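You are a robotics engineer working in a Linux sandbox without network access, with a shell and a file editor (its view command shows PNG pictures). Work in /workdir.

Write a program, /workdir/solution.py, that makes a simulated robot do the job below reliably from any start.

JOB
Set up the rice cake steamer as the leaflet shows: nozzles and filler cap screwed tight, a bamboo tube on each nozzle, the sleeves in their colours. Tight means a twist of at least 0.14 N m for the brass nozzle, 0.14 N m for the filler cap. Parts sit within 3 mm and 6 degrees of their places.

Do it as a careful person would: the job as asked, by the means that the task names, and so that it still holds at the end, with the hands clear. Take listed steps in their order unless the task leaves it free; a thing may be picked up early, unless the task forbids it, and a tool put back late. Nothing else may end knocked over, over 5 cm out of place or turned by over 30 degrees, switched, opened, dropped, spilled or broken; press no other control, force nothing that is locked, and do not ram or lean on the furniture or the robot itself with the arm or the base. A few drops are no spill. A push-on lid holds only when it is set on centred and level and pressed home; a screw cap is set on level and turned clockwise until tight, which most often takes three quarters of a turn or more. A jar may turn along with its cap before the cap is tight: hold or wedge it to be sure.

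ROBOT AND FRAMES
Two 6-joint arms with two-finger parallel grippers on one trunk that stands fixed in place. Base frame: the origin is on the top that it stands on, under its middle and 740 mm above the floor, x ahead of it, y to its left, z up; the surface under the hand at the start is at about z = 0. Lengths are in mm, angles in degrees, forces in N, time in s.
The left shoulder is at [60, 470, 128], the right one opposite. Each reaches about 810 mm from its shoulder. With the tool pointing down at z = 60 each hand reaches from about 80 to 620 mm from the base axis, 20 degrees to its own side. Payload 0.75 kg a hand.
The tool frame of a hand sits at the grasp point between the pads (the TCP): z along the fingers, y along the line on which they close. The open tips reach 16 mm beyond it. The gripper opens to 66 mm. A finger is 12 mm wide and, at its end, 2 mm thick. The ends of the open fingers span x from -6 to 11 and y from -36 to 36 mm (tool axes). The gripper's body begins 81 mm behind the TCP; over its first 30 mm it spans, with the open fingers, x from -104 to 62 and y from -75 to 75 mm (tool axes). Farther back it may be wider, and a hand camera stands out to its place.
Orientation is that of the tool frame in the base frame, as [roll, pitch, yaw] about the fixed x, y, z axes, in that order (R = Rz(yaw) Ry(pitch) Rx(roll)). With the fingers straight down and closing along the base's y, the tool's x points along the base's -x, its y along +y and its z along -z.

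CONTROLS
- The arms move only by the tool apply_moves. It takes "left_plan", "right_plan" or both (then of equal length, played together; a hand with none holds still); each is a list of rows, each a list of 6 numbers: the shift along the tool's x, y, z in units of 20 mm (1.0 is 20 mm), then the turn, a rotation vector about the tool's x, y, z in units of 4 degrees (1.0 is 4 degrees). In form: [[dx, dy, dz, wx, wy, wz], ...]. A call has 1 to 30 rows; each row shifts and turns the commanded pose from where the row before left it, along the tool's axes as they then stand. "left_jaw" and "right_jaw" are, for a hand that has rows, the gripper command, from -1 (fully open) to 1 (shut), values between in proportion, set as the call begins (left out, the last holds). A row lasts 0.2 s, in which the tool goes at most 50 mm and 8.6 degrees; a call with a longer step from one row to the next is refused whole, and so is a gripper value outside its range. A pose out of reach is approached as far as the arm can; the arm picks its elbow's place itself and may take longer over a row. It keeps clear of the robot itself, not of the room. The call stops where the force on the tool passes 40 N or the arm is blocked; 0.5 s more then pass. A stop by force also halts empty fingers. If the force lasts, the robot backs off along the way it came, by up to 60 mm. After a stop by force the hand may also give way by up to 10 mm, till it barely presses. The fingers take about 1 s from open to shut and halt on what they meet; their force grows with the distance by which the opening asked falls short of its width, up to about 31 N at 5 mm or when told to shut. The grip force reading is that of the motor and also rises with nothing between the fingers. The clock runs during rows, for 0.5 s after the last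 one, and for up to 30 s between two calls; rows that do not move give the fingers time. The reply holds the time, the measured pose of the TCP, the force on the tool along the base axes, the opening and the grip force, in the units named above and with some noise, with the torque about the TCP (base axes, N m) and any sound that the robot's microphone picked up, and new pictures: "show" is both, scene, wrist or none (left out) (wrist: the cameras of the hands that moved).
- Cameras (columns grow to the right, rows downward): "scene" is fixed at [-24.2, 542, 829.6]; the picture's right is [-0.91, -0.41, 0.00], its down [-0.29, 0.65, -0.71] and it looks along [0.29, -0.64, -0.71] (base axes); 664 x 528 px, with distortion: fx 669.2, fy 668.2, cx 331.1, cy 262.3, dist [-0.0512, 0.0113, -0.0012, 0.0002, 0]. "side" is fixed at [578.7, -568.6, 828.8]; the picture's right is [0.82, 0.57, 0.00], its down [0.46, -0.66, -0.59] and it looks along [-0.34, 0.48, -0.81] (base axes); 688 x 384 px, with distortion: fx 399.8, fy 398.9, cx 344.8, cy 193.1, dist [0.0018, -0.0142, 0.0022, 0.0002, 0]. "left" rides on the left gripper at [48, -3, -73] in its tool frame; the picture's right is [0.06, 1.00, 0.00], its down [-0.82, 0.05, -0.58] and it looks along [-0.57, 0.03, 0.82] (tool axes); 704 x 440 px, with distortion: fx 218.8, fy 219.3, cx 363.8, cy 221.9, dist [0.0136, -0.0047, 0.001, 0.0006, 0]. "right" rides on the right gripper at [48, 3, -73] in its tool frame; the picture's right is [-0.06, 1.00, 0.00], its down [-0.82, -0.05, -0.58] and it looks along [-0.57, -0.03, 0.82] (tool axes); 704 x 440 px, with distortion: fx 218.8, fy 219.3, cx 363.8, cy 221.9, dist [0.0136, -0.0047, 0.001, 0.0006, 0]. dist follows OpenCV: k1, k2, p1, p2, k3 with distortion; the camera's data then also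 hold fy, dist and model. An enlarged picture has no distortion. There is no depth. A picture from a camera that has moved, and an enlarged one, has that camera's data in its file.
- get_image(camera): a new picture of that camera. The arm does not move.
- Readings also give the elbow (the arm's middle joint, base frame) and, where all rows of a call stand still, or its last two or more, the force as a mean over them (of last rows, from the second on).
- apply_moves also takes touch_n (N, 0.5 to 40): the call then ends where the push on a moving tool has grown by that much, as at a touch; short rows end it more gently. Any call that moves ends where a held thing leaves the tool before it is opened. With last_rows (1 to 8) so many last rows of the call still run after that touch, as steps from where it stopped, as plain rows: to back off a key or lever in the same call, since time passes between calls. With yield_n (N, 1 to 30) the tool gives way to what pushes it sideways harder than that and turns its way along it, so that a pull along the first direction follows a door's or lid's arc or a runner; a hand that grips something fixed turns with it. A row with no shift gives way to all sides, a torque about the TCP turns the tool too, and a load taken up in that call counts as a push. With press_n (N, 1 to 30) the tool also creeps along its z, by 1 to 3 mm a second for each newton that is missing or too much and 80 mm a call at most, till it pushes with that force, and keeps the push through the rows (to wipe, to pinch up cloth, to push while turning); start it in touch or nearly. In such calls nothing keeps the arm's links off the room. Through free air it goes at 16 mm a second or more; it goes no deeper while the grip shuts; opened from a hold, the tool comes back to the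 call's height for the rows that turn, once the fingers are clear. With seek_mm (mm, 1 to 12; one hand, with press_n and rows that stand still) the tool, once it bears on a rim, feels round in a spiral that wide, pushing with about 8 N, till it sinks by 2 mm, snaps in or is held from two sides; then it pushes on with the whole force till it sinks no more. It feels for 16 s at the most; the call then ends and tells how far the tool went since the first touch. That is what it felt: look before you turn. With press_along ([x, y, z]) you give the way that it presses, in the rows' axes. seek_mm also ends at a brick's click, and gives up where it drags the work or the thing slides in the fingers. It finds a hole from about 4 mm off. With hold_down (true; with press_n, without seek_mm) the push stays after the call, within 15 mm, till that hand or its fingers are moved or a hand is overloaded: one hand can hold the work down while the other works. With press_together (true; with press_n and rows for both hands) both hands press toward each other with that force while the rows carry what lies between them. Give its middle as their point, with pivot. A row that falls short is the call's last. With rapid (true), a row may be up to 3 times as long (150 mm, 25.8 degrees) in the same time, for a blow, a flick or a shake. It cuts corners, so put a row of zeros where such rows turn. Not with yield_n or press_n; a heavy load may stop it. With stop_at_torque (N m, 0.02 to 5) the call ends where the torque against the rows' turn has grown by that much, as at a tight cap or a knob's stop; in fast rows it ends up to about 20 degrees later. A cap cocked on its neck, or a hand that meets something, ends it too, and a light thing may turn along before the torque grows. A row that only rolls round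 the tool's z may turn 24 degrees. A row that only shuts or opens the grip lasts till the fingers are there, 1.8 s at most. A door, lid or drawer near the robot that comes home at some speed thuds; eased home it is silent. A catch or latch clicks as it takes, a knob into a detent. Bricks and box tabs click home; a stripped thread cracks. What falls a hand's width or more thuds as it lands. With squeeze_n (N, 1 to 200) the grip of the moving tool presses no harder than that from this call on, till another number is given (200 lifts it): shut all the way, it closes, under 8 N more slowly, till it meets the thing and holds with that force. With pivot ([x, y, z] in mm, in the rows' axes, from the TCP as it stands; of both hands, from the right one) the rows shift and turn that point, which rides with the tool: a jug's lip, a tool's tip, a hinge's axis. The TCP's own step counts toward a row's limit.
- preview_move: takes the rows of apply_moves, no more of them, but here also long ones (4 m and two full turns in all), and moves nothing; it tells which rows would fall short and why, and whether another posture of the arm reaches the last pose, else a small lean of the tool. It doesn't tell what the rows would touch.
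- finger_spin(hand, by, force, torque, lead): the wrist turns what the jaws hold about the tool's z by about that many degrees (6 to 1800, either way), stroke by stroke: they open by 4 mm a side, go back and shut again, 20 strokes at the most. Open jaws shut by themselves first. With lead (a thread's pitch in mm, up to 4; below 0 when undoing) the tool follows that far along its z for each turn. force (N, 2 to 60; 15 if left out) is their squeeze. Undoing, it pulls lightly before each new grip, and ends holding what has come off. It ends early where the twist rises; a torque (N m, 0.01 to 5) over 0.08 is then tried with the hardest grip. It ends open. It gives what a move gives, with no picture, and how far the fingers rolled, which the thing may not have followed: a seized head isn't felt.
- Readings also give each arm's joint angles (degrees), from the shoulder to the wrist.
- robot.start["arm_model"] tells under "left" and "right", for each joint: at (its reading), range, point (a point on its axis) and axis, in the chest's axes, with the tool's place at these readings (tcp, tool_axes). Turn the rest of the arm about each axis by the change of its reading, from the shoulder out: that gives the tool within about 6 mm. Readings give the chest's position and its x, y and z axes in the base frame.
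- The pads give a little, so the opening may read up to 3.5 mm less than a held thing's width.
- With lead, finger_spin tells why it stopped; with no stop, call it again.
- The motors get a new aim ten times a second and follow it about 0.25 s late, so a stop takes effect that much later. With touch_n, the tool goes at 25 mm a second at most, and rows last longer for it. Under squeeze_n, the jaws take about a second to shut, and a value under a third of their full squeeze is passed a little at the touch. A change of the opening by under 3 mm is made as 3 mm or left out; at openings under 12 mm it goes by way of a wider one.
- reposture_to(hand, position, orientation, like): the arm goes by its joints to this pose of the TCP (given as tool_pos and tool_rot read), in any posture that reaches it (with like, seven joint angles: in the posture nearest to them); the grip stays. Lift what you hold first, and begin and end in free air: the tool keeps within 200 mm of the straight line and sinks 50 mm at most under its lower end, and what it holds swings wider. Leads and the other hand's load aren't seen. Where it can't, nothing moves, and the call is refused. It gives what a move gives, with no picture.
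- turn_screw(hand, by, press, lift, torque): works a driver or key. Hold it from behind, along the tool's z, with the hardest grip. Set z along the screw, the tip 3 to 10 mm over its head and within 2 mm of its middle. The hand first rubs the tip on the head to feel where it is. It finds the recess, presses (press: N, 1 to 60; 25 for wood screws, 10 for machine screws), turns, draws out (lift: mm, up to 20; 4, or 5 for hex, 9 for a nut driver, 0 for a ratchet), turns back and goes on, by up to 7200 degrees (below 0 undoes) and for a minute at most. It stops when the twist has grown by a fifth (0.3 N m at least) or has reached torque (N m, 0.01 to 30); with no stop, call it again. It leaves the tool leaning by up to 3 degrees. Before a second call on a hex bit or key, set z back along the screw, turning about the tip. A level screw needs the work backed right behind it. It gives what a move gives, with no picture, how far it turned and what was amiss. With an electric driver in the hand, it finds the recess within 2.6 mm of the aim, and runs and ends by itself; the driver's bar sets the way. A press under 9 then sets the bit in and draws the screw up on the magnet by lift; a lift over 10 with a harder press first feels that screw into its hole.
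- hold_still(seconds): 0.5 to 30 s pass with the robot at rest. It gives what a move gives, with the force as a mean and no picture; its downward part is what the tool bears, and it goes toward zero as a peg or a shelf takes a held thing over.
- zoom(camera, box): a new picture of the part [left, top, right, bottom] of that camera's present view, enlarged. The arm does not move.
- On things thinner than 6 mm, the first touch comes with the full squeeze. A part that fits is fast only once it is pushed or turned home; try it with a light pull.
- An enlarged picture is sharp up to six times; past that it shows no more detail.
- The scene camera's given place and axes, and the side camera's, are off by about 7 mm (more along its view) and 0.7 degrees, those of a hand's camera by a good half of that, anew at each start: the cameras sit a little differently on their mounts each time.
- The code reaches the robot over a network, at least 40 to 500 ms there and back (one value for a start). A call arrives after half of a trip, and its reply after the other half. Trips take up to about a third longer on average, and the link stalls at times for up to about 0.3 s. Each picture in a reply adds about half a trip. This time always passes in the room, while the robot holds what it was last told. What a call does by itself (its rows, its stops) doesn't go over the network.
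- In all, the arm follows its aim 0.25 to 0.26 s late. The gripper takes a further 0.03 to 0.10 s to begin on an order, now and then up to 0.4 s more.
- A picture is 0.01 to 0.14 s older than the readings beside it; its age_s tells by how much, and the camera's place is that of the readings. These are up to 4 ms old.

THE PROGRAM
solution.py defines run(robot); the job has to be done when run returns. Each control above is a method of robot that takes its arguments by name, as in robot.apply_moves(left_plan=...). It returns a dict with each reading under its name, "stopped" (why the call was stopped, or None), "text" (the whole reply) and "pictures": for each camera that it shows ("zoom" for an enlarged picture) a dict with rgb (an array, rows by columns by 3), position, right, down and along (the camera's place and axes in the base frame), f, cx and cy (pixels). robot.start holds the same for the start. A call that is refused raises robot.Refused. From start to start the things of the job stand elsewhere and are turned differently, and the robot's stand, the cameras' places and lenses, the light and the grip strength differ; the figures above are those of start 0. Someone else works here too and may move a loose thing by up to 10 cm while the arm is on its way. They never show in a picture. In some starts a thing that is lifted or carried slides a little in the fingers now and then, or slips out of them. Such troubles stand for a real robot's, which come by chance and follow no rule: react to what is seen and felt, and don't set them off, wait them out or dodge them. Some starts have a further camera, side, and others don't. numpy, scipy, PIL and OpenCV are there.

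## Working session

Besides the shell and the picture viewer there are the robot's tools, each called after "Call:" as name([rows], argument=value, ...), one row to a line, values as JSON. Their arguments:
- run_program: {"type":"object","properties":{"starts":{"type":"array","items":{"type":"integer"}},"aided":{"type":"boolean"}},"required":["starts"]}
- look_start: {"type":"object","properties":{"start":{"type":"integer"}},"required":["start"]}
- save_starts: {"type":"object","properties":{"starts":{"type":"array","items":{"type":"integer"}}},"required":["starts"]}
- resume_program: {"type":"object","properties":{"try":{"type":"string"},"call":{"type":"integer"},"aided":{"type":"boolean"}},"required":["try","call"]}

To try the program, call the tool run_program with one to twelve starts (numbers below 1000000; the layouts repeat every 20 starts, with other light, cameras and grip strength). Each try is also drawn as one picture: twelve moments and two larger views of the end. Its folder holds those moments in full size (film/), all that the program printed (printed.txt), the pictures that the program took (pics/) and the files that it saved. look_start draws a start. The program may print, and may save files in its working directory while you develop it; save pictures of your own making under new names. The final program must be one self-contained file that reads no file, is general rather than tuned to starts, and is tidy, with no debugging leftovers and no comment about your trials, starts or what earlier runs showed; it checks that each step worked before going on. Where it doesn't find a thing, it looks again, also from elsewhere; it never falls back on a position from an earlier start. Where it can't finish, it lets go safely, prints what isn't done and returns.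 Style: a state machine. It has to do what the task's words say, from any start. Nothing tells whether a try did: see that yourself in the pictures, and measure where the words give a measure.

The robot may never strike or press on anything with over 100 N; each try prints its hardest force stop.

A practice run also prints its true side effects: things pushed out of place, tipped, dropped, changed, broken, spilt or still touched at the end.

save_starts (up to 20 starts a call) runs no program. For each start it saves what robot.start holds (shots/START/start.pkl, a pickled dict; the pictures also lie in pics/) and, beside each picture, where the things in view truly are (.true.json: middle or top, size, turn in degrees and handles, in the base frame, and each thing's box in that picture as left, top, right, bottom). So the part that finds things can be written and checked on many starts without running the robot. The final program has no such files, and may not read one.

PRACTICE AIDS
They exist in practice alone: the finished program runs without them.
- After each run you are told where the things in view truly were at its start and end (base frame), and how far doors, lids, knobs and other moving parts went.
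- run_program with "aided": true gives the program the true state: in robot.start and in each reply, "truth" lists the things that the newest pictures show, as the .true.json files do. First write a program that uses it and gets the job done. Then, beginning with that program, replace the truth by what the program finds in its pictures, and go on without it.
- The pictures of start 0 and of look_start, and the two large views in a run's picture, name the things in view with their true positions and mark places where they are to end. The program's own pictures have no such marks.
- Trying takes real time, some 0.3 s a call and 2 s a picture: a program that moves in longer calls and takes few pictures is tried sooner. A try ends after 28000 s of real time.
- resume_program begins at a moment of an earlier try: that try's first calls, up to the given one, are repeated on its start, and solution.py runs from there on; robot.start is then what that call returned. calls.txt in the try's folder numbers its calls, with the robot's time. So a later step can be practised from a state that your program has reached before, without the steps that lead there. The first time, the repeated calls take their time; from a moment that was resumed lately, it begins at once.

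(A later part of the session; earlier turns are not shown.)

```bash
cd /workdir && cat src/70_hands.py src/80_job.py
```

```text
# ---------------------------------------------------------------- handling the parts

# How high above its foot a part is pinched, and how wide it is there.
HOLDS = {"cap": (12.0, 37.0), "nozzle": (10.5, 31.0), "tube": (45.0, 30.0), "sleeve": (30.0, 40.0)}
DEPTHS = {"cap": 4.0, "nozzle": 4.0, "tube": 4.0, "sleeve": 12.0}      # how far a part goes on by its own weight
JAW_ROOM = 15.0
ROLL_RANGE = 162 * DEG
TIGHT = 0.14            # N m
MOST_PUSH = 30.0        # N


def grip_for(kind, lean):
    """A part's pose in the tool frame when the tool leans by this much from the part's axis."""
    rotation = pointing(0, lean)
    return inverse(pose(rotation, UP * HOLDS[kind][0] - rotation @ PINCH))


@dataclass
class Stance:
    """A way for an arm to hold a part at some place; the lower the cost the better."""
    cost: float
    frame: np.ndarray       # the part's pose, spun about its axis to suit the hand
    grip: np.ndarray

    @property
    def tool(self):
        return self.frame @ inverse(self.grip)


class Hands:
    """Takes parts, puts them down, and screws, pushes or slides them home."""

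    def __init__(self, scene, eyes):
        self.scene, self.eyes = scene, eyes

    def stance(self, arm, part, frame, grip, rise, without=(), pushing=False):
        """The best way to come straight down by rise to where the hand holds the part at this frame, or None."""
        clearance = self.scene.gauge(arm, HOLDS[part.kind][1] + JAW_ROOM, [part, *without], alone=True, floor=-5)
        stances = []
        for spin in np.arange(0, 360, 15) * DEG:
            spun = frame @ pose(about_z(spin))
            tool = spun @ inverse(grip)
            postures = [arm.solve(shift(0, 0, z) @ tool) for z in np.linspace(0, rise, int(rise / 25) + 2)]
            if any(joints is None for joints in postures):
                continue
            gap = min(map(clearance, postures))
            if gap > 1.5:
                askew = np.sin(heading(tool @ pose(pointing(0).T)) - postures[0][0]) ** 2
                stances.append(Stance(max(map(strain, postures)) + 12 / gap + pushing * 2 * askew, spun, grip))
        return min(stances, key=lambda stance: stance.cost, default=None)

    def approach(self, arm, part, stance):
        """Brings the open fingers down around a part and shuts them."""
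        stack = [part] if part.site is None else self.scene.mounted(part.site)
        clear = max(other.top for other in stack) - place(stance.tool, PINCH)[2] + 14

        def tool():
            return aligned(part.pose, stance.frame) @ inverse(stance.grip)

        self.scene.make_way(arm)
        self.scene.travel(arm, arm.above(stance.tool, clear + 35), opening=HOLDS[part.kind][1] + JAW_ROOM)
        if part.site is None:
            self.eyes.sight(arm, part, 22)
        arm.settle(shift(0, 0, clear) @ tool(), PINCH, 2.5)
        if part.site is None:
            self.eyes.sight(arm, part, 3)
        else:
            self.eyes.follow(arm, part)
        arm.glide(shift(0, 0, 7) @ tool(), 0.25)
        arm.settle(tool(), PINCH, 1.2, tries=3)
        self.grasp(arm, part, aligned(part.pose, stance.frame))

    def grasp(self, arm, part, frame):
        height, width = HOLDS[part.kind]
        arm.touching = True
        arm.set_jaws(0)
        part.grip = inverse(arm.tool) @ frame
        part.grip[1, 3] -= place(part.grip, UP * height)[1]
        arm.held = part
        if abs(arm.opening - width) > 4:
            raise Setback(f"the fingers missed {part}")

    def lift(self, arm):
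        tool = arm.tool
        for z in (4, 10, 18):
            arm.glide(shift(0, 0, z) @ tool, 0.1)
        arm.touching = False
        arm.play([arm.above(tool, 45)], 0.3)

    def release(self, arm):
        part = arm.held
        part.pose, part.grip, arm.held = arm.tool @ part.grip, None, None
        arm.let_go(HOLDS[part.kind][1] + JAW_ROOM)

    def withdraw(self, arm, part):
        """Rises till the fingers are clear of the part and of what it is on."""
        tool, stack = arm.tool, [part] if part.site is None else self.scene.mounted(part.site)
        arm.glide(shift(0, 0, 8) @ tool)
        arm.glide(shift(0, 0, max(other.top for other in stack) - place(tool, PINCH)[2] + 14) @ tool, 0.3)

    def hover(self, arm, stance, rise):
        """Brings the held part over its place, and looks at the boiler and at how the part lies in the fingers."""
        self.scene.make_way(arm)
        self.scene.travel(arm, arm.above(stance.tool, rise + 50), pace=0.7)
        self.eyes.sight_held(arm)
        self.eyes.sight_boiler(arm)

    def put_down(self, arm, frame):
        part = arm.held
        arm.glide(shift(0, 0, 22) @ frame @ inverse(part.grip), 0.3)
        self.eyes.sight_held(arm)
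        tool = frame @ inverse(part.grip)
        arm.settle(shift(0, 0, 6) @ tool, part.grip[:3, 3], 2.0)
        arm.touching = True
        arm.glide(tool, 0.1)
        arm.glide(tool, 0.1, force=3.0)
        self.release(arm)
        part.pose = pose(None, (*part.pose[:2, 3], frame[2, 3]))
        self.withdraw(arm, part)

    def enter(self, arm, seat):
        """Lowers the held part along the seat's axis till its foot is past the rim of what it goes on."""
        part = arm.held
        rim, depth = RIMS[part.kind] - SEATS[part.kind], DEPTHS[part.kind]

        def tool(height):
            return seat @ shift(0, 0, height) @ inverse(part.grip)

        arm.glide(tool(rim + 15), 0.3)
        self.eyes.sight_held(arm)
        arm.glide(tool(rim + 8))
        arm.settle(tool(rim + 3), part.grip[:3, 3], 0.7)
        arm.touching = True
        arm.glide(tool(rim - depth), 0.08)
        arm.glide(tool(rim - depth), 0.08, force=3.0)
        if arm.miss(tool(rim - depth), part.grip[:3, 3])[2] > 0.7 * depth:
            raise Setback(f"{part} did not go on")

    def screw(self, arm, part):
        """Turns the held part, stroke by stroke, till it is tight."""
        grip = grip_for(part.kind, 0)
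        for _ in range(8):
            start = arm.joints[5]
            stopped = arm.roll(ROLL_RANGE - start, 18 * DEG, stop_at_torque=0.13)
            tight = (stopped or arm.twist() > 0.12) and self.tighten(arm)
            part.seat = max(SEATS[part.kind], part.seat - THREAD_PITCH * (arm.joints[5] - start) / (2 * np.pi))
            self.release(arm)
            part.pose = self.scene.boiler @ shift(*SITES[part.site] + UP * part.seat)
            if tight:
                return
            arm.roll(-ROLL_RANGE - arm.joints[5], 24 * DEG)
            self.eyes.follow(arm, part)
            frame = aligned(part.pose, arm.tool @ grip)
            arm.settle(frame @ inverse(grip), PINCH, 1.0, tries=3)
            self.grasp(arm, part, frame)
        raise Setback(f"{part} does not get tight")

    def tighten(self, arm):
        """Turns on in small steps. Tells whether the twist got, and stayed, well past tight."""
        held = 0
        for _ in range(24):
            twist = arm.twist()
            held = held + 1 if twist > TIGHT + 0.11 else 0
            if held == 3:
                return True
            if arm.joints[5] > ROLL_RANGE + 6 * DEG:
                break
            arm.roll((1.2 if twist > 0.2 else 2.5) * DEG, 4 * DEG)
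        return False

    def push(self, arm, part, seat):
        """Presses the held tube straight down with a growing force, till it goes no farther."""
        force, trim, still = 6.0, np.zeros(3), 0
        for _ in range(30):
            height = place(inverse(seat), (arm.tool @ part.grip)[:3, 3])[2]
            goal = seat @ shift(0, 0, height) @ inverse(part.grip)
            arm.glide(shift(*trim) @ goal, force=force)
            miss = arm.miss(goal, PINCH)
            trim = np.clip(trim - 0.6 * miss * [1, 1, 0], -6, 6)
            still = still + 1 if miss[2] > -0.5 and force >= MOST_PUSH else 0
            if still == 2:
                break
            force = min(MOST_PUSH, force + (3.0 if miss[2] > -2 else 1.0))
        self.release(arm)

    def slide(self, arm, part, seat):
        """Takes the held sleeve down its tube to the collar."""
        height = place(inverse(seat), (arm.tool @ part.grip)[:3, 3])[2]
        for z in np.linspace(height, 0, int(abs(height) / 15) + 2)[1:]:
            arm.glide(seat @ shift(0, 0, z) @ inverse(part.grip))
        arm.glide(seat @ inverse(part.grip), force=3.0)
        self.release(arm)
# ---------------------------------------------------------------- the job

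SCREWED = ("cap", "nozzle")
LEANS = np.array([0, 8, 16, 24, 32, 40]) * DEG
MOST_SETBACKS = 8       # for one step


@dataclass
class Move:
    """An arm takes a part to a site, or, with no site, to a spot from which it is taken anew."""
    cost: float
    arm: Arm
    part: Part
    pick: Stance
    place: Stance
    site: int = None


class Planner:
    """Chooses the part, the arm and the grip."""

    def __init__(self, scene, hands):
        self.scene, self.hands = scene, hands

    def at_site(self, arm, part, grip, site):
        rise = RIMS[part.kind] - SEATS[part.kind] + 15
        return self.hands.stance(arm, part, self.scene.seat(site, part.kind), grip, rise, self.scene.mounted(site),
                                 pushing=part.kind == "tube")

    def at_spot(self, arm, part, grip, frame, without=()):
        return self.hands.stance(arm, part, frame, grip, part.shape.high - HOLDS[part.kind][0] + 15, without)

    def moves(self, part, origin, site=None, spot=None):
        """The ways to take the part from the origin to the site, or else to the spot."""
        for arm, lean in itertools.product(self.scene.arms, LEANS[:1] if spot is None and part.kind in SCREWED else LEANS):
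            grip = grip_for(part.kind, lean)
            pick = self.at_spot(arm, part, grip, origin)
            place_ = pick and (self.at_site(arm, part, grip, site) if spot is None else self.at_spot(arm, part, grip, spot))
            if place_:
                yield Move(pick.cost + place_.cost + 0.5 * (lean / (25 * DEG)) ** 2, arm, part, pick, place_, site)

    def spots(self, part):
        """Level places where a part can be left for a while."""
        middle = self.scene.boiler @ shift(0, 0, LID.high)
        taken = any(np.linalg.norm((other.middle - middle[:3, 3])[:2]) < 40 for other in self.scene.parts)
        return [] if taken else [middle]

    def first_move(self, parts, site):
        """The first move of the easiest way to get one of these parts to the site."""
        def cheapest(moves):
            return min(moves, key=lambda move: move.cost, default=None)

        ways = [move for part in parts for move in self.moves(part, part.pose, site)]
        if not ways or cheapest(ways).cost > 5:
            for part in parts:
                for spot in self.spots(part):
                    second = cheapest(self.moves(part, spot, site))
                    first = second and cheapest(self.moves(part, part.pose, spot=spot))
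                    if first:
                        first.cost += second.cost + 1
                        ways.append(first)
        if not ways:
            raise Setback(f"{parts[0]} can't be brought to its place")
        return cheapest(ways)


class Job:
    """The state machine. Each state is a method that returns the next one."""

    def __init__(self, robot):
        self.link = Link(robot)
        self.scene = Scene([Arm(self.link, "left"), Arm(self.link, "right")])
        self.eyes = Eyes(self.scene)
        self.hands = Hands(self.scene, self.eyes)
        self.planner = Planner(self.scene, self.hands)
        self.colours = None     # of the sleeves, site by site
        self.move = None
        self.setbacks = 0

    def run(self, state=None):
        state = state or self.get_bearings
        while state:
            try:
                state = state()
            except Setback as setback:
                print(f"Setback: {setback}")
                self.setbacks += 1
                state = self.recover if self.setbacks <= MOST_SETBACKS else self.give_up

    def steps_left(self):
        """The leaflet's steps that are not done, as (kind, site), the sites farthest from the loose parts first."""
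        steps = []
        for kind in SHAPES:
            loose = [part.middle for part in self.scene.parts if part.kind == kind and part.site is None]
            shoulder = self.scene.nearest_arms(np.mean(loose, axis=0))[0].shoulder if loose else np.zeros(3)
            sites = sorted([FILLER] if kind == "cap" else range(FILLER),
                           key=lambda site: -np.linalg.norm(self.scene.seat(site, kind)[:3, 3] - shoulder))
            steps += [(kind, site) for site in sites if not any(part.done for part in self.scene.mounted(site, kind))]
        return steps

    def get_bearings(self):
        """Finds the leaflet and the boiler, calibrates the arms on it, and reads the leaflet."""
        self.eyes.find_leaflet()
        self.eyes.find_boiler()
        calibration = Calibration(self.scene.arms, self.scene.boiler)
        for arm in self.scene.arms:
            self.eyes.calibrate(arm, calibration)
        self.colours = self.eyes.find_leaflet()
        return self.find_parts

    def find_parts(self):
        self.eyes.search()
        return self.choose

    def choose(self):
        """Picks the next step, and the move that begins it."""
        scene, steps = self.scene, self.steps_left()
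        if scene.missing():
            return self.find_parts
        if not steps:
            return self.review
        unfinished = [part for part in scene.parts if part.site is not None and not part.done]
        if unfinished:
            part = min(unfinished, key=lambda part: part.seat)
            self.move = self.planner.hold_again(part)
            return self.take_hold
        kind, site = steps[0]
        self.move = self.planner.first_move(scene.loose(kind, self.colours[site] if kind == "sleeve" else None), site)
        return self.fetch

    def fetch(self):
        move = self.move
        self.hands.approach(move.arm, move.part, move.pick)
        self.hands.lift(move.arm)
        return self.put_aside if move.site is None else self.set_on

    def put_aside(self):
        move = self.move
        self.hands.hover(move.arm, move.place, 0)
        self.hands.put_down(move.arm, move.place.frame)
        return self.choose

    def set_on(self):
        """Carries the part to its site and sets it on."""
        arm, part, site, stance = self.move.arm, self.move.part, self.move.site, self.move.place
        if part.kind in SCREWED:
            stance.frame = stance.frame @ pose(about_z(arm.reach(stance.tool)[5] + 150 * DEG))
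        self.hands.hover(arm, stance, RIMS[part.kind] - SEATS[part.kind])
        stance.frame = aligned(self.eyes.sight_seat(arm, site, part.kind), stance.frame)
        self.hands.enter(arm, stance.frame)
        part.site, part.seat = site, RIMS[part.kind] - DEPTHS[part.kind]
        return self.fasten

    def take_hold(self):
        """Grips a part that is on the boiler but not home."""
        self.hands.approach(self.move.arm, self.move.part, self.move.pick)
        self.move.place.frame = aligned(self.scene.seat(self.move.site, self.move.part.kind), self.move.pick.frame)
        return self.fasten

    def fasten(self):
        arm, part, seat = self.move.arm, self.move.part, self.move.place.frame
        if part.kind in SCREWED:
            self.hands.screw(arm, part)
        elif part.kind == "tube":
            self.hands.push(arm, part, seat)
        else:
            self.hands.slide(arm, part, seat)
        self.hands.withdraw(arm, part)
        return self.check

    def check(self):
        part = self.move.part
        part.done = self.eyes.inspect(self.move.arm, part)
        if not part.done:
            raise Setback(f"{part} is not home")
        self.setbacks = 0
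        return self.choose

    def review(self):
        return self.finish

    def recover(self):
        return None

    def give_up(self):
        return None

    def finish(self):
        for arm in self.scene.arms:
            self.scene.park(arm)
        print("The steamer is set up.")


def run(robot):
    Job(robot).run()
```

```bash
cd /workdir && cat src/20_fit.py dev/dbg.py dev/sv.py
```

```text
# ---------------------------------------------------------------- pictures and outline fitting

# Kinds of edge: the colour direction in which the inner side differs from the outer one.
ANY, BRASS, BORE, DARK, RICE = range(5)
EDGE_COLOURS = unit(np.array([(0, 0, 0), (.45, .15, -.88), (-.8, -.6, 0), (-1, -1, -1), (-.7, -.7, 0)], np.float32))


class View:
    """An undistorted picture with its camera's pose."""

    def __init__(self, picture):
        self.f, self.middle = picture["f"], np.array([picture["cx"], picture["cy"]])
        rgb = picture["rgb"]
        if picture.get("dist") is not None:
            ideal = np.array([[self.f, 0, picture["cx"]], [0, self.f, picture["cy"]], [0, 0, 1]])
            real = ideal.copy()
            real[1, 1] = picture["fy"]
            rgb = cv2.undistort(rgb, real, np.array(picture["dist"]), None, ideal)
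        self.image = rgb.astype(np.float32)
        self.size = np.array(rgb.shape[1::-1])
        u, _, v = np.linalg.svd(np.array([picture["right"], picture["down"], picture["along"]]).T)
        self.pose = pose(u @ v, picture["position"])
        self.masked = np.zeros(rgb.shape[:2], np.uint8)
        self.joints = None
        self.maps = {}

    def pixels(self, local):
        return self.middle + self.f * local[..., :2] / np.maximum(local[..., 2:], 1.0)

    def project(self, points):
        return self.pixels(place(inverse(self.pose), points))

    def rays(self, pixels):
        flat = (np.asarray(pixels, float) - self.middle) / self.f
        return np.concatenate([flat, np.ones(flat.shape[:-1] + (1,))], -1) @ self.pose[:3, :3].T

    def at_height(self, pixels, z):
        rays = self.rays(pixels)
        return self.pose[:3, 3] + rays * (z - self.pose[2, 3]) / np.minimum(rays[..., 2:], -1e-3)

    def shows(self, pixels):
        inside = ((pixels > 3) & (pixels < self.size - 4)).all(-1)
        column, row = np.moveaxis(np.clip(pixels, 0, self.size - 1).astype(int), -1, 0)
        return inside & (self.masked[row, column] == 0)

    def colours(self, pixels):
        grid = pixels.astype(np.float32).reshape(len(pixels), -1, 2)
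        found = cv2.remap(self.image, grid, None, cv2.INTER_LINEAR, borderMode=cv2.BORDER_REPLICATE)
        return found.reshape(pixels.shape[:-1] + (3,))

    def mask(self, points, margin):
        """Leaves the hull of these points out of all fits."""
        hull = cv2.convexHull(np.clip(self.project(points), -2e4, 2e4).astype(np.int32))
        cv2.fillConvexPoly(self.masked, hull, 1)
        cv2.polylines(self.masked, [hull], True, 1, int(2 * margin) + 1)


class Solid:
    """Body of revolution. Its profile of (r, z[, kind of a visible crease]) runs over the top, outward and down."""

    def __init__(self, profile, kind=ANY, hollow=0.0):
        self.rz = np.array([point[:2] for point in profile], float)
        self.creases = [point[2] if len(point) > 2 else None for point in profile]
        self.kind, self.hollow = kind, hollow
        steps = np.diff(self.rz, axis=0)
        self.lengths, self.along = np.linalg.norm(steps, axis=1), unit(steps)
        self.normals = self.along[:, ::-1] * [-1, 1]
        self.radius, self.low, self.high = self.rz[:, 0].max(), self.rz[:, 1].min(), self.rz[:, 1].max()
        wall = [i for i in range(self.rz[:, 1].argmax(), len(steps)) if steps[i, 1] < 0]
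        self.wall = np.array([self.rz[i + j] + [0, 2e-3 * j - 1e-3] for i in wall for j in (0, 1)])[::-1]

    def contains(self, points, margin):
        r, z = np.hypot(points[..., 0], points[..., 1]), points[..., 2]
        within = r < np.interp(z, self.wall[:, 1], self.wall[:, 0]) + margin
        if self.hollow:
            within &= r > self.hollow - margin
        return within & (z > self.low - margin) & (z < self.high + margin)

    def hides(self, points, eye, margin):
        """Which of the points it screens from the eye (all in its own frame)."""
        rays = unit(eye - points)
        a, b = (rays[:, :2] ** 2).sum(1) + 1e-9, (points[:, :2] * rays[:, :2]).sum(1)
        root = b * b - a * ((points[:, :2] ** 2).sum(1) - (self.radius + max(margin, 0)) ** 2)
        half = np.sqrt(np.maximum(root, 0))
        ends = np.array([self.low - margin, self.high + margin])
        levels = (ends - points[:, 2:]) / np.where(abs(rays[:, 2:]) < 1e-6, 1e-6, rays[:, 2:])
        near = np.maximum(np.maximum((-b - half) / a, levels.min(1)), 1.0)
        far = np.minimum(np.minimum((half - b) / a, levels.max(1)), np.linalg.norm(eye - points, axis=1))
        crossed = (root > 0) & (far > near)
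        spans = near[crossed, None] + (far - near)[crossed, None] * np.linspace(0.02, 0.98, 20)
        crossed[crossed] = self.contains(points[crossed, None] + spans[..., None] * rays[crossed, None], margin).any(1)
        return crossed

    def edges(self, eye, step):
        """Points, tangents, outward directions and kinds of the edges that face the eye."""
        found = []
        away, bearing = max(np.hypot(*eye[:2]), 1e-6), np.arctan2(eye[1], eye[0])
        for i in range(1, len(self.rz) - 1):
            r, z = self.rz[i]
            count = int(np.clip(2 * np.pi * r / step, 14, 110))
            out = circle(count, bearing + np.pi / count)
            before, after = (n[0] * (out @ eye - r) + n[1] * (eye[2] - z) > 0 for n in self.normals[i - 1:i + 1])
            rim = (before != after) & (self.along[i] @ self.normals[i - 1] < -1e-6)
            cases = [(rim, self.normals[i - 1] + self.normals[i], self.kind)]
            if self.creases[i] is not None:
                cases.append((before & after, self.along[i - 1] + self.along[i], self.creases[i]))
            for chosen, outward, kind in cases:
                u = out[chosen]
                found.append((u * r + UP * z, u[:, [1, 0, 2]] * [-1, 1, 0], u * outward[0] + UP * outward[1],
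                              np.full(len(u), kind)))
        for (r, z), (nr, nz), along, length in zip(self.rz, self.normals, self.along, self.lengths):
            grazing = (nr * r + nz * (z - eye[2])) / (max(nr, 0.5) * away)
            if nr < 0.5 or length < 0.6 * step or abs(grazing) > 0.97:
                continue
            count = int(max(1, length / step * away / np.hypot(away, eye[2] - z)))
            rz = [r, z] + np.outer((np.arange(count) + 0.5) / count * length, along)
            for side in (1, -1):
                u = circle(1, bearing + side * np.arccos(grazing)).repeat(count, 0)
                found.append((u * rz[:, :1] + UP * rz[:, 1:], u * along[0] + UP * along[1], u * nr + UP * nz,
                              np.full(count, self.kind)))
        return [np.concatenate(column) for column in zip(*found)]


class Wire:
    """Straight dark edges, each given by its two ends and its outward direction."""

    def __init__(self, lines):
        share = np.linspace(0.1, 0.9, 9)[:, None]
        start, end, outward = (np.array(column, float)[:, None] for column in zip(*lines))
        arrays = np.broadcast_arrays(start + (end - start) * share, unit(end - start), outward)
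        self.samples = [array.reshape(-1, 3) for array in arrays] + [np.full(len(lines) * len(share), DARK)]

    def edges(self, eye, step):
        return self.samples

    def hides(self, points, eye, margin):
        return np.zeros(len(points), bool)


def circle(count, phase=0.0):
    angles = phase + np.arange(count) * 2 * np.pi / count
    return np.stack([np.cos(angles), np.sin(angles), np.zeros(count)], 1)


@dataclass
class Fit:
    """A body's pose as a picture shows it; marks rate the edge samples from 0 to 1."""
    pose: np.ndarray
    marks: np.ndarray
    points: np.ndarray
    information: np.ndarray = None

    @property
    def score(self):
        return self.marks.sum() / max(len(self.marks), 20)


def outline(view, body, frame, others=(), spacing=5.0):
    """Visible edge samples of a body, a list of (shape, offset). Others, of (shape, pose), may hide some."""
    local = inverse(view.pose) @ frame
    eye = inverse(local)[:3, 3]
    found = []
    for shape, offset in body:
        points, *rest = shape.edges(eye - offset, spacing * np.linalg.norm(eye - offset) / view.f)
        found.append((points + offset, *rest))
    points, tangents, outward, kinds = (np.concatenate(column) for column in zip(*found))
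    seen = view.shows(view.pixels(place(local, points))) & (place(local, points)[:, 2] > 15)
    for shape, offset in body:
        seen[seen] = ~shape.hides(points[seen] - offset, eye - offset, -0.4)
    for shape, other in others:
        into = inverse(other) @ frame
        seen[seen] = ~shape.hides(place(into, points[seen]), place(into, eye), 1.0)
    points = points[seen]
    pixels, ahead, beside = (view.pixels(place(local, points + 0.01 * way))
                             for way in (0, tangents[seen], outward[seen]))
    normals = unit(ahead - pixels)[:, ::-1] * [1, -1]
    normals *= np.where((normals * (beside - pixels)).sum(1) < 0, -1, 1)[:, None]
    return points, pixels, normals, kinds[seen]


def edge_strength(contrast, brightness):
    return np.tanh(contrast / (4 + 0.14 * brightness))


def nearest_edges(view, pixels, normals, kinds, reach):
    """Offset along each normal of the likeliest edge within reach, and its strength."""
    step, width = (0.5, 1.0) if reach <= 5 else (1.0, 1.5)
    offsets = np.arange(-reach - step, reach + 1.5 * step, step)
    across = (normals[:, ::-1] * [-1, 1])[:, None]
    inner, outer = (sum(view.colours(pixels[:, None] + normals[:, None] * (offsets[:, None] + side) + k * across)
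                        for k in (-1.5, 0, 1.5)) / 3 for side in (-width, width))
    contrast = np.where((kinds == ANY)[:, None], np.linalg.norm(inner - outer, axis=2),
                        np.maximum(((inner - outer) * EDGE_COLOURS[kinds][:, None]).sum(2), 0))
    strength = edge_strength(contrast, (inner + outer).mean(2) / 2)
    peaks = (contrast[:, 1:-1] >= contrast[:, :-2]) & (contrast[:, 1:-1] > contrast[:, 2:])
    merit = (strength + 0.15 * contrast / (contrast.max(1, keepdims=True) + 1e-6))[:, 1:-1]
    merit = merit * peaks * np.exp(-0.5 * (offsets[1:-1] / reach) ** 2)
    rows, best = np.arange(len(pixels)), merit.argmax(1) + 1
    a, b, c = (contrast[rows, best + k] for k in (-1, 0, 1))
    fraction = np.clip(0.5 * (a - c) / np.minimum(a - 2 * b + c, -1e-6), -1, 1)
    return offsets[best] + step * fraction, np.where(merit.max(1) > 0, strength[rows, best], 0)


def refine(view, body, guess, sigma, others=(), pivot=(0, 0, 0), reaches=(8, 5, 3, 2, 2)):
    """Fits a body's outline. Sigma: how far it may turn about the pivot and shift, along its own axes."""
    frame, stiffness = guess, np.diag(1 / np.asarray(sigma, float) ** 2)
    grain = max(1.0, 0.28 * view.f / np.linalg.norm(place(guess, pivot) - view.pose[:3, 3]))
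    for reach in np.multiply(reaches, grain):
        points, pixels, normals, kinds = outline(view, body, frame, others)
        if len(points) < 10:
            return Fit(frame, np.zeros(len(points)), points)
        offsets, strengths = nearest_edges(view, pixels, normals, kinds, reach)
        targets, scale = pixels + normals * offsets[:, None], max(0.5, reach / 4)
        for _ in range(4):
            local = inverse(view.pose) @ frame
            seen = place(local, points)
            errors = ((view.pixels(seen) - targets) * normals).sum(1)
            slopes = np.c_[normals, -(normals * seen[:, :2]).sum(1) / seen[:, 2]] * (view.f / seen[:, 2:])
            slopes = slopes @ local[:3, :3]
            jacobian = np.c_[np.cross(points - pivot, slopes), slopes]
            weights = (strengths / (1 + (errors / scale) ** 2) / (2 * scale)) ** 2
            information = jacobian.T @ (jacobian * weights[:, None])
            pull = jacobian.T @ (weights * errors) + stiffness @ twist_of(inverse(guess) @ frame, pivot)
            frame = frame @ nudge(-np.linalg.solve(information + stiffness, pull), pivot)
    return Fit(frame, strengths / (1 + (errors / (1.2 * grain)) ** 4), points, information)


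def edge_map(view, kind, sector):
    """Where the picture has edges of a kind whose normal lies in a 30 degree sector, at a third of its size."""
    if not view.maps:
        smooth = cv2.GaussianBlur(view.image, (0, 0), 1.2)
        view.maps["slopes"] = [cv2.Sobel(smooth, -1, *order, scale=0.28) for order in ((1, 0), (0, 1))]
        view.maps["brightness"] = smooth.mean(2)
    if (kind, sector) not in view.maps:
        dx, dy = view.maps["slopes"]
        c, s = float(np.cos(sector * 30 * DEG)), float(np.sin(sector * 30 * DEG))
        across, along = -(dx * c + dy * s), dx * s - dy * c
        if kind == ANY:
            contrast = np.sqrt((across * across).sum(2)) - 1.5 * np.sqrt((along * along).sum(2))
        else:
            contrast = across @ EDGE_COLOURS[kind] - 1.5 * abs(along @ EDGE_COLOURS[kind])
        strength = edge_strength(np.maximum(contrast, 0), view.maps["brightness"]).astype(np.float32) ** 2
        strength = cv2.GaussianBlur(cv2.dilate(strength, np.ones((3, 3))), (0, 0), 1.5)
        view.maps[kind, sector] = np.where(view.masked, 0.15, strength)[::3, ::3].astype(np.float32)
    return view.maps[kind, sector]


def peaks_of(votes, count, window=5):
    """The highest local maxima of a map, as (value, column, row)."""
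    tops = np.where(votes == cv2.dilate(votes, np.ones((window, window))), votes, -np.inf)
    best = np.argsort(-tops, axis=None)[:count]
    return [(tops.flat[i], i % votes.shape[1], i // votes.shape[1]) for i in best if np.isfinite(tops.flat[i])]


def slides(view, body, frame, others, reach, axes, count):
    """The poses, up to reach from the frame along two axes, where a body's outline matches best, after their votes."""
    points, _, normals, kinds = outline(view, body, frame, others, spacing=7.0)
    if len(points) < 12:
        return []
    local = place(inverse(view.pose) @ frame, points)
    ticks = np.linspace(-reach, reach, 2 * int(reach * view.f / local[:, 2].mean() / 3) + 3)
    shifts = ticks[None, :, None] * axes[0] + ticks[:, None, None] * axes[1]
    cells = (view.pixels(local + (shifts @ view.pose[:3, :3])[:, :, None]) / 3).astype(np.float32)
    sectors = np.round(np.arctan2(normals[:, 1], normals[:, 0]) / (30 * DEG)).astype(int)
    sectors %= np.where(kinds == ANY, 6, 12)
    votes = np.zeros(cells.shape[:2], np.float32)
    for kind, sector in set(zip(kinds, sectors)):
        chosen = cells[:, :, (kinds == kind) & (sectors == sector)]
        votes += cv2.remap(edge_map(view, kind, sector), chosen.reshape(len(ticks), -1, 2), None, cv2.INTER_LINEAR,
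                           borderValue=0.15).reshape(chosen.shape[:3]).sum(2)
    return [(vote / max(len(points), 20), shift(*shifts[row, column]) @ frame)
            for vote, column, row in peaks_of(votes, count)]


def matches(view, body, guesses, sigma, reach, others=(), pivot=(0, 0, 0), level=True, count=3):
    """Fits within reach (mm) of the guesses, best first: at the same height if level, else at the same distance."""
    candidates, starts = [], []
    for guess in guesses:
        sightline = unit(place(guess, pivot) - view.pose[:3, 3])
        sideways = unit(np.cross(sightline, view.pose[:3, 1]))
        axes = np.eye(3) if level else (sideways, np.cross(sightline, sideways))
        candidates += slides(view, body, guess, others, reach, axes, count)
    for _, frame in sorted(candidates, key=lambda candidate: -candidate[0]):
        if len(starts) < count and all((abs(frame - other) * [60, 60, 60, 1]).max() > 3 for other in starts):
            starts.append(frame)
    fits = [refine(view, body, frame, sigma, others, pivot, (12, 8, 5, 3, 2, 2)) for frame in starts]
    return sorted(fits, key=lambda fit: -fit.score)


def best_of(fits):
    return max(fits, key=lambda fit: fit.score, default=Fit(np.eye(4), np.zeros(0), np.zeros((0, 3))))


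def locate(*arguments, **options):
    return best_of(matches(*arguments, **options))


def colour_of(view, shape, frame, others=()):
    """The middling colour of what shows of a solid."""
    inside = np.concatenate([circle(12) * (r - 2) + UP * z for z in np.linspace(2, shape.high - 2, 6)
                             for r in [np.interp(z, shape.wall[:, 1], shape.wall[:, 0])]])
    points = place(frame, inside)
    seen = view.shows(view.project(points))
    for other, at in others:
        seen &= ~other.hides(place(inverse(at), points), place(inverse(at), view.pose[:3, 3]), 1.0)
    return np.median(view.colours(view.project(points[seen])), axis=0) if seen.any() else np.ones(3)
"""Logging wrapper around core for practice runs."""
from dv import *
import traceback
class Log:
    def __init__(s,robot,n=0): s.r=robot; s.n=n; s.start=robot.start; s.Refused=robot.Refused; s.truth=robot.start.get('truth'); s.t=robot.start['t']; s.last=robot.start
    def __getattr__(s,name):
        def f(**k):
            s.n+=1; r=getattr(s.r,name)(**k); s.last=r; s.t=r.get('t',s.t)
            if r.get('pictures'): s.truth=r.get('truth')
            return r
        return f
G=type('G',(),dict(log=None,views=[],ctx=[],verbose=True,deep=0))
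def say(*a):
    with open("log.txt","a") as f: f.write(" "*len(G.ctx)+" ".join(str(x) for x in a)+"\n")
def wrap(cls,name,after=None,announce=False):
    old=getattr(cls,name)
    def new(*a,**k):
        if announce: say('>',name,'#%d t%.0f'%(G.log.n,G.log.t),*[getattr(x,'name',None) or x.kind+(':'+x.colour if x.colour else '') for x in a if isinstance(x,(Arm,Part))]); G.ctx.append(name)
        try: r=old(*a,**k)
        except Setback as e:
            if not hasattr(e,'said'): e.said=1; say('SETBACK',e,'#%d t%.0f'%(G.log.n,G.log.t))
            raise
        finally:
            if announce: G.ctx.pop()
        if after: after(r,*a,**k)
        return r
    setattr(cls,name,new)
def state(arm):
    T=arm.tool; return '%s %s F%s tw%.2f o%.1f'%(arm.name[0],place(T,PINCH).round(1),np.array(arm.reading('force')).round(0),arm.twist(),arm.opening)
def extra():
    r=G.log.last; e={k:v for k,v in r.items() if k not in('t','stopped','text','pictures','truth') and not k.startswith(('left','right','chest','stop'))}
    return (r.get('stopped') or '')[:110]+(str(e) if e else '')
def on_glide(r,arm,goal,pace=0,force=0,opening=None):
    if G.verbose: say('glide',state(arm),'miss',arm.miss(goal,arm.held.grip[:3,3] if arm.held and not force else PINCH).round(1),'rot',(turn_of(arm.tool@inverse(goal))/DEG).round(1),'f%.0f'%force if force else '')
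def on_send(r,arm,*a,**k):
    if extra(): say('!!',extra())
def on_view(v,arm,*a,**k):
    v.tag='/'.join(G.ctx); v.n=G.log.n; v.fits=[]; v.truth=G.log.truth; v.hand=arm.name; v.opening=arm.opening
    for o in G.views[-12:-11]: o.maps={}; o.image=np.clip(o.image,0,255).astype(np.uint8) if 'spot' not in v.tag else o.image
    for o in G.views[-40:-39]: o.maps={}; o.image=np.clip(o.image,0,255).astype(np.uint8)
    G.views.append(v)
def on_fit(f,view,body,guess,*a,**k):
    if G.deep: return
    if hasattr(view,'fits'): view.fits.append(f)
    if isinstance(guess,list): guess=min(guess,key=lambda g:abs(g-f.pose).sum())
    pv=UP*body[0][0].high if hasattr(body[0][0],'high') else FINGERTIPS; e=twist_of(f.pose@inverse(guess),place(guess,pv)); mid=place(f.pose,pv/2); t=''
    if getattr(view,'truth',None):
        b=min(view.truth,key=lambda t:np.linalg.norm(np.array(t['centre'])-mid)); t='| %s %s tilt %s'%(b['name'][:12],(np.array(b['centre'])-mid).round(0),b.get('tilt'))
    if G.verbose: say('fit #%s %.2f n%d'%(getattr(view,'n','?'),f.score,len(f.marks)),'rot',(e[:3]/DEG).round(1),'d',e[3:].round(1),'at',f.pose[:3,3].round(1),'tilt %.1f'%(tilt(f.pose)/DEG),t)
def deep(name,after):
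    old=getattr(core,name)
    def new(*a,**k):
        G.deep+=1
        try: f=old(*a,**k)
        finally: G.deep-=1
        after(f,*a); return f
    setattr(core,name,new)
def install():
    if getattr(core,'wrapped',0): return
    core.wrapped=1
    wrap(Arm,'glide',on_glide); wrap(Arm,'send',on_send); wrap(Arm,'picture',on_view)
    wrap(Arm,'roll',lambda r,arm,a,*_,**k:G.verbose and say('roll %.1f'%(a/DEG),'q6 %.1f'%(arm.joints[5]/DEG),state(arm)))
    wrap(Arm,'set_jaws',lambda r,arm,o:G.verbose and say('jaws',o,state(arm)))
    wrap(Scene,'travel',lambda r,s,arm,q,*a,**k:G.verbose and say('travel',state(arm),(q/DEG).round()))
    deep('locate',on_fit); deep('matches',lambda fs,*a:[on_fit(f,*a) for f in fs if f.score>.45]); wrap(core,'refine',on_fit)
    for cls in [getattr(core,n) for n in ('Hands','Eyes','Job') if hasattr(core,n)]:
        for n,f in list(vars(cls).items()):
            if callable(f) and not isinstance(f,staticmethod) and n not in QUIET: wrap(cls,n,announce=True)
QUIET=('__init__','stance','screens','vantages','missing','overviews','go_and_see','run','moves','is_missing','steps_left')
def keep(obj,link,name):
    r=link.robot; link.robot=None; rd=link.readings; link.readings=None
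    pickle.dump((obj,link,G.log.n),open(name+'.pkl','wb')); link.robot=r; link.readings=rd; say('KEPT',name,'call',G.log.n)
def resume(robot,path):
    obj,link,n=pickle.load(open(path,'rb')); G.log=link.robot=Log(robot,n); link.readings=robot.start; return obj,link
def keep_none(): pass
def done():
    for v in G.views: v.maps={}; v.image=np.clip(v.image,0,255).astype(np.uint8)
    pickle.dump(G.views,open('views.pkl','wb'))
def views(run):
    V=pickle.load(open(f'/workdir/runs/{run}/views.pkl','rb'))
    for v in V: v.image=v.image.astype(np.float32)
    return {v.n:v for v in V}

def drive(robot,path=None,state=None,stop=None):
    """Runs the job with checkpoints before some states."""
    install()
    if path: job,link=resume(robot,path)
    else: G.log=Log(robot); job=Job(G.log)
    if not hasattr(core,'kept'):
        core.kept=1
        for name in ('choose','set_on','fasten','find_parts','recover'):
            def hook(name,old=getattr(Job,name)):
                def new(self):
                    if stop and stop(self,name): return None
                    keep(self,self.link,'k%03d_%s'%(G.log.n,name))
                    if name=='set_on': m=self.move; say('MOVE',m.part,m.site,m.arm.name,'cost %.1f %.1f'%(m.pick.cost,m.place.cost),'lean %.0f'%(180-tilt(m.pick.grip)/DEG))
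                    return old(self)
                setattr(Job,name,new)
            hook(name)
    try: job.run(getattr(job,state or path.split('/')[-1][5:-4]) if path else None)
    except Exception: print(traceback.format_exc()[-700:])
    finally: done()
    print('left',job.steps_left() if job.colours else 'all','#',G.log.n)
from dbg import *
# sv.py run:n,n run:n ... -> v/a.png
ims=[];L=[];C={}
for a in sys.argv[1:]:
    run,ns=a.split(':'); V=C.setdefault(run,views(run))
    for n in (map(int,ns.split(',')) if ns[0]!='+' else [k for k in V if k>=int(ns)][:12]):
        v=V[n]; ims.append(draw(v,v.fits[-1:],1,1.2)); L.append('%s %s %.2f'%(run[-7:],n,v.fits[-1].score if v.fits else 0))
show(ims,3 if len(ims)>4 else 2,.66 if len(ims)>4 else 1,L)
```

```bash
cd /workdir && grep -n "" runs/019_start204/log.txt | sed -n '/> set_on/,$p' | tail -75 | cut -c1-190; ls runs/019_start204/ runs/019_start221 | tr '\n' ' '
```

```text
597:   jaws 0 l [191.4  57.3  89. ] F[-1.  2. -2.] tw0.01 o31.4
598:  roll 323.7 q6 161.4 l [191.3  58.7  87.7] F[-2.  5. -1.] tw0.10 o31.4
599:  > release #318 t501 left
600:   jaws 46.0 l [191.3  59.2  88.4] F[-2.  5. -3.] tw0.07 o46.4
601:  roll -323.8 q6 -161.6 l [191.1  58.8  88.7] F[-1.  2. -2.] tw-0.04 o46.4
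602:  > follow #321 t507 left nozzle
603:   fit #322 0.86 n236 rot [-0.1  0.   0. ] d [-0.2  1.5  0.4] at [190.9  59.4  78.2] tilt 0.1 | brass nozzle [-3. -2.  1.] tilt 0
604:  glide l [191.2  58.4  86.4] F[  4. -12.   1.] tw-0.07 o46.4 miss [ 0.4 -1.  -1.9] rot [0.2 0.  0.2] 
605:  glide l [191.1  58.5  86.4] F[  4. -12.  -1.] tw-0.08 o46.4 miss [ 0.3 -0.9 -1.9] rot [0.2 0.  0.2] 
606:  glide l [189.6  60.2  88.5] F[  4. -15.   0.] tw0.03 o46.4 miss [-1.3  0.8  0.2] rot [-0.1  0.2  0.1] 
607:  > grasp #325 t510 left nozzle
608:   jaws 0 l [191.3  61.1  88.6] F[  4. -12.   0.] tw-0.01 o31.0
609:  !! stopped in row 10 (left hand): the torque grew by the amount asked; the commanded pose is now the measured one
610:  roll 323.3 q6 -12.1 l [191.1  60.6  88.3] F[ 1. -2.  2.] tw-0.25 o30.8
611:  > tighten #327 t515 left
612:   roll 2.5 q6 -11.9 l [191.1  60.6  88.2] F[-0.  1.  0.] tw0.07 o30.6
613:   roll 2.5 q6 -10.8 l [191.   60.6  88.2] F[-3.  7.  0.] tw0.31 o30.6
614:   roll 1.2 q6 -9.9 l [191.   60.6  88.2] F[-0. -1.  1.] tw0.39 o30.6
615:   roll 1.2 q6 -9.4 l [191.   60.6  88.2] F[-1. -1. -0.] tw0.48 o30.6
616:  > release #331 t519 left
617:   jaws 46.0 l [190.6  60.1  88.3] F[-0.  1. -1.] tw-0.02 o45.6
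618: > withdraw #333 t521 left nozzle
619:  glide l [190.9  60.2  92.1] F[-0.  2. -6.] tw0.01 o45.6 miss [ 0.3  0.1 -4.2] rot [0.3 0.1 0. ] 
620:  glide l [190.1  60.5 127. ] F[ 1. -1. -8.] tw-0.01 o45.6 miss [-0.5  0.3 -1.3] rot [0.6 0.2 0.2] 
621:> check #335 t524
622: > inspect #335 t524 left nozzle
623:  travel l [149.2 117.9 213.3] F[ 1. -8.  4.] tw0.08 o65.5 [-84. -20. 119.  16.  48. -30.]
624:  > sight_boiler #336 t525 left
625:   fit #337 0.79 n354 rot [ 0.  -0.1  1.3] d [ 1.   2.4 -0.3] at [200.   10.3  -0.3] tilt 0.1 | steamer boil [-5. -1.  7.] tilt 0
626:   fit #337 0.92 n359 rot [ 0.  -0.1 -1.4] d [0.9 3.1 0.1] at [200.   10.9   0.1] tilt 0.1 | steamer boil [-5. -2.  6.] tilt 0
627:  fit #337 0.91 n105 rot [-0.1 -0.2 -0. ] d [-0.1 -0.2 -0.6] at [190.4  61.9  77.5] tilt 0.3 | brass nozzle [-4. -2.  0.] tilt 0
628:  fit #337 0.91 n107 rot [-0.3 -0.2 -0. ] d [-0.2 -0.  -3.4] at [190.3  62.   77.7] tilt 0.4 | brass nozzle [-4. -2.  0.] tilt 0
629:  fit #337 0.40 n110 rot [-0.2 -0.8 -0. ] d [-0.5  0.  -1.6] at [190.4  62.1  82.5] tilt 0.9 | brass nozzle [-4. -2. -5.] tilt 0
630:  fit #337 0.29 n110 rot [-0.1 -0.5 -0. ] d [-0.3 -0.1 -0.3] at [190.4  62.1  86.8] tilt 0.6 | brass nozzle [-4. -2. -9.] tilt 0
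631:KEPT k337_choose call 337
632:> choose #337 t525
633:> fetch #337 t525
634: > approach #337 t525 right tube
635:  travel l [251.7 406.4 303.2] F[ 0. -0. -6.] tw0.02 o65.5 [-20. -27.  98.   0. 109.  -0.]
636:  travel r [ 276.3 -272.9  168.2] F[-0. -0.  3.] tw0.01 o45.0 [ 41. -23. 124.   1.  65.  -6.]
637:  > sight #339 t532 right tube
638:   fit #340 0.90 n110 rot [-0.1  0.1  0. ] d [ 0.6 -0.6  0. ] at [ 274.1 -274.2    4.8] tilt 0.2 | bamboo tube [-7. -3. -1.] tilt 0
639:  glide r [ 274.1 -274.2  127.9] F[-0. -1.  5.] tw0.00 o45.0 miss [-0.   0.  -0.8] rot [-0.1 -0.2 -0. ] 
640:  > sight #341 t535 right tube
641:   fit #342 0.88 n163 rot [-0.2  0.1  0. ] d [ 0.2 -0.   0.4] at [ 274.2 -274.6    5.2] tilt 0.2 | bamboo tube [-7. -3. -1.] tilt 0
642:  glide r [ 274.8 -273.6   58.5] F[-0.  1.  4.] tw0.03 o45.0 miss [0.5 0.9 1.2] rot [-0.1  0.2  0.2] 
643:  glide r [ 275.  -274.3   50. ] F[1. 1. 4.] tw0.07 o45.0 miss [ 0.8  0.3 -0.2] rot [-0.1  0.1  0.2] 
644:  > grasp #344 t539 right tube
645:   jaws 0 r [ 274.2 -274.5   48.8] F[-1. -0.  4.] tw0.04 o29.6
646: > lift #345 t540 right
647:  glide r [ 273.9 -275.2   50.6] F[ 1.  0. -7.] tw-0.08 o29.6 miss [-0.2 -0.7 -2.2] rot [-0.1 -0.1 -0.2] 
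648:  glide r [ 273.8 -275.    56.8] F[-1.  1. -8.] tw0.06 o29.6 miss [-0.5 -0.5 -2. ] rot [-0.1  0.1 -0.2] 
649:  glide r [ 274.3 -275.2   64.2] F[ 0.  0. -8.] tw0.01 o29.6 miss [-0.  -0.7 -2.6] rot [ 0.   0.1 -0.2] 
650:KEPT k349_set_on call 349
651:MOVE the tube 1 right cost 0.3 0.4 lean 16
652:> set_on #349 t545
653: > hover #349 t545 right
654:  travel r [188.3  62.4 207.8] F[ -4. -14.  -7.] tw-0.00 o29.4 [76. 28. 53. -2. 86.  4.]
655:  > sight_held #350 t549 right
656:   fit #351 0.87 n52 rot [ 0.6 -0.1  0. ] d [-0.2 -0.5  1.3] at [189.1  62.1 165.9] tilt 0.5 | bamboo tube [-4. -1. -2.] tilt 1
657:  > sight_boiler #351 t549 right
658:   fit #352 0.88 n206 rot [0.1 0.1 0.2] d [ 0.1 -0.1  0.5] at [199.8  10.9   0.5] tilt 0.1 | steamer boil [-5. -2.  6.] tilt 0
659: > sight_seat #352 t549 right
660:  fit #353 0.84 n328 rot [-0. -0.  0.] d [-0.1  0.4 -0.2] at [190.2  62.5  77.8] tilt 0.1 | brass nozzle [-4. -2. -0.] tilt 0
661: > enter #353 t549 right
662:  glide r [193.   61.9 162.6] F[ 4. 19.  3.] tw0.06 o29.4 miss [ 2.6 -0.8 -9.6] rot [-0.7  0.1 -0.2] 
663:  > sight_held #354 t551 right
664:   fit #355 0.86 n52 rot [-0.  0. -0.] d [-0.  0.  0.] at [192.9  61.  120.1] tilt 0.8 | bamboo tube [-3. -1. -2.] tilt 1
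665:  glide r [190.5  62.1 165. ] F[ 5. 19.  2.] tw0.00 o29.4 miss [-0.2 -0.4 -0.2] rot [-0.3  0.3 -0.1] 
666:  glide r [190.7  61.9 160.7] F[ 6. 18.  2.] tw-0.03 o29.4 miss [ 0.2 -0.2  0.6] rot [ 0.2  0.  -0.1] 
667:  glide r [190.7  61.9 158.3] F[1. 7. 4.] tw-0.01 o29.4 miss [0.6 0.1 5.1] rot [ 0.5 -0.4  0.1] 
668:  glide r [190.6  61.6 158.2] F[-2. -6. -3.] tw0.02 o29.4 miss [ 0.2 -0.7  5. ] rot [ 0.4 -0.3  0.1] f3
669:  SETBACK the tube did not go on #359 t556
670:KEPT k359_recover call 359
671:> recover #359 t556
runs/019_start204/: calls.txt film film.png k038_find_parts.pkl k056_choose.pkl k068_set_on.pkl k079_fasten.pkl k126_choose.pkl k137_set_on.pkl k148_fasten.pkl k193_choose.pkl k205_set_on.pkl k215_fasten.pkl k260_choose.pkl k271_set_on.pkl k285_fasten.pkl k337_choose.pkl k349_set_on.pkl k359_recover.pkl log.txt pics printed.txt solution.py views.pkl  runs/019_start221: calls.txt film film.png k034_find_parts.pkl k056_choose.pkl k069_set_on.pkl k084_fasten.pkl k122_choose.pkl k145_choose.pkl k160_set_on.pkl k171_fasten.pkl k213_choose.pkl k240_choose.pkl k257_set_on.pkl k269_fasten.pkl k315_choose.pkl k330_set_on.pkl k345_fasten.pkl k398_choose.pkl k410_set_on.pkl k424_fasten.pkl k443_choose.pkl k455_set_on.pkl k467_fasten.pkl k485_recover.pkl log.txt pics printed.txt solution.py views.pkl 
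```

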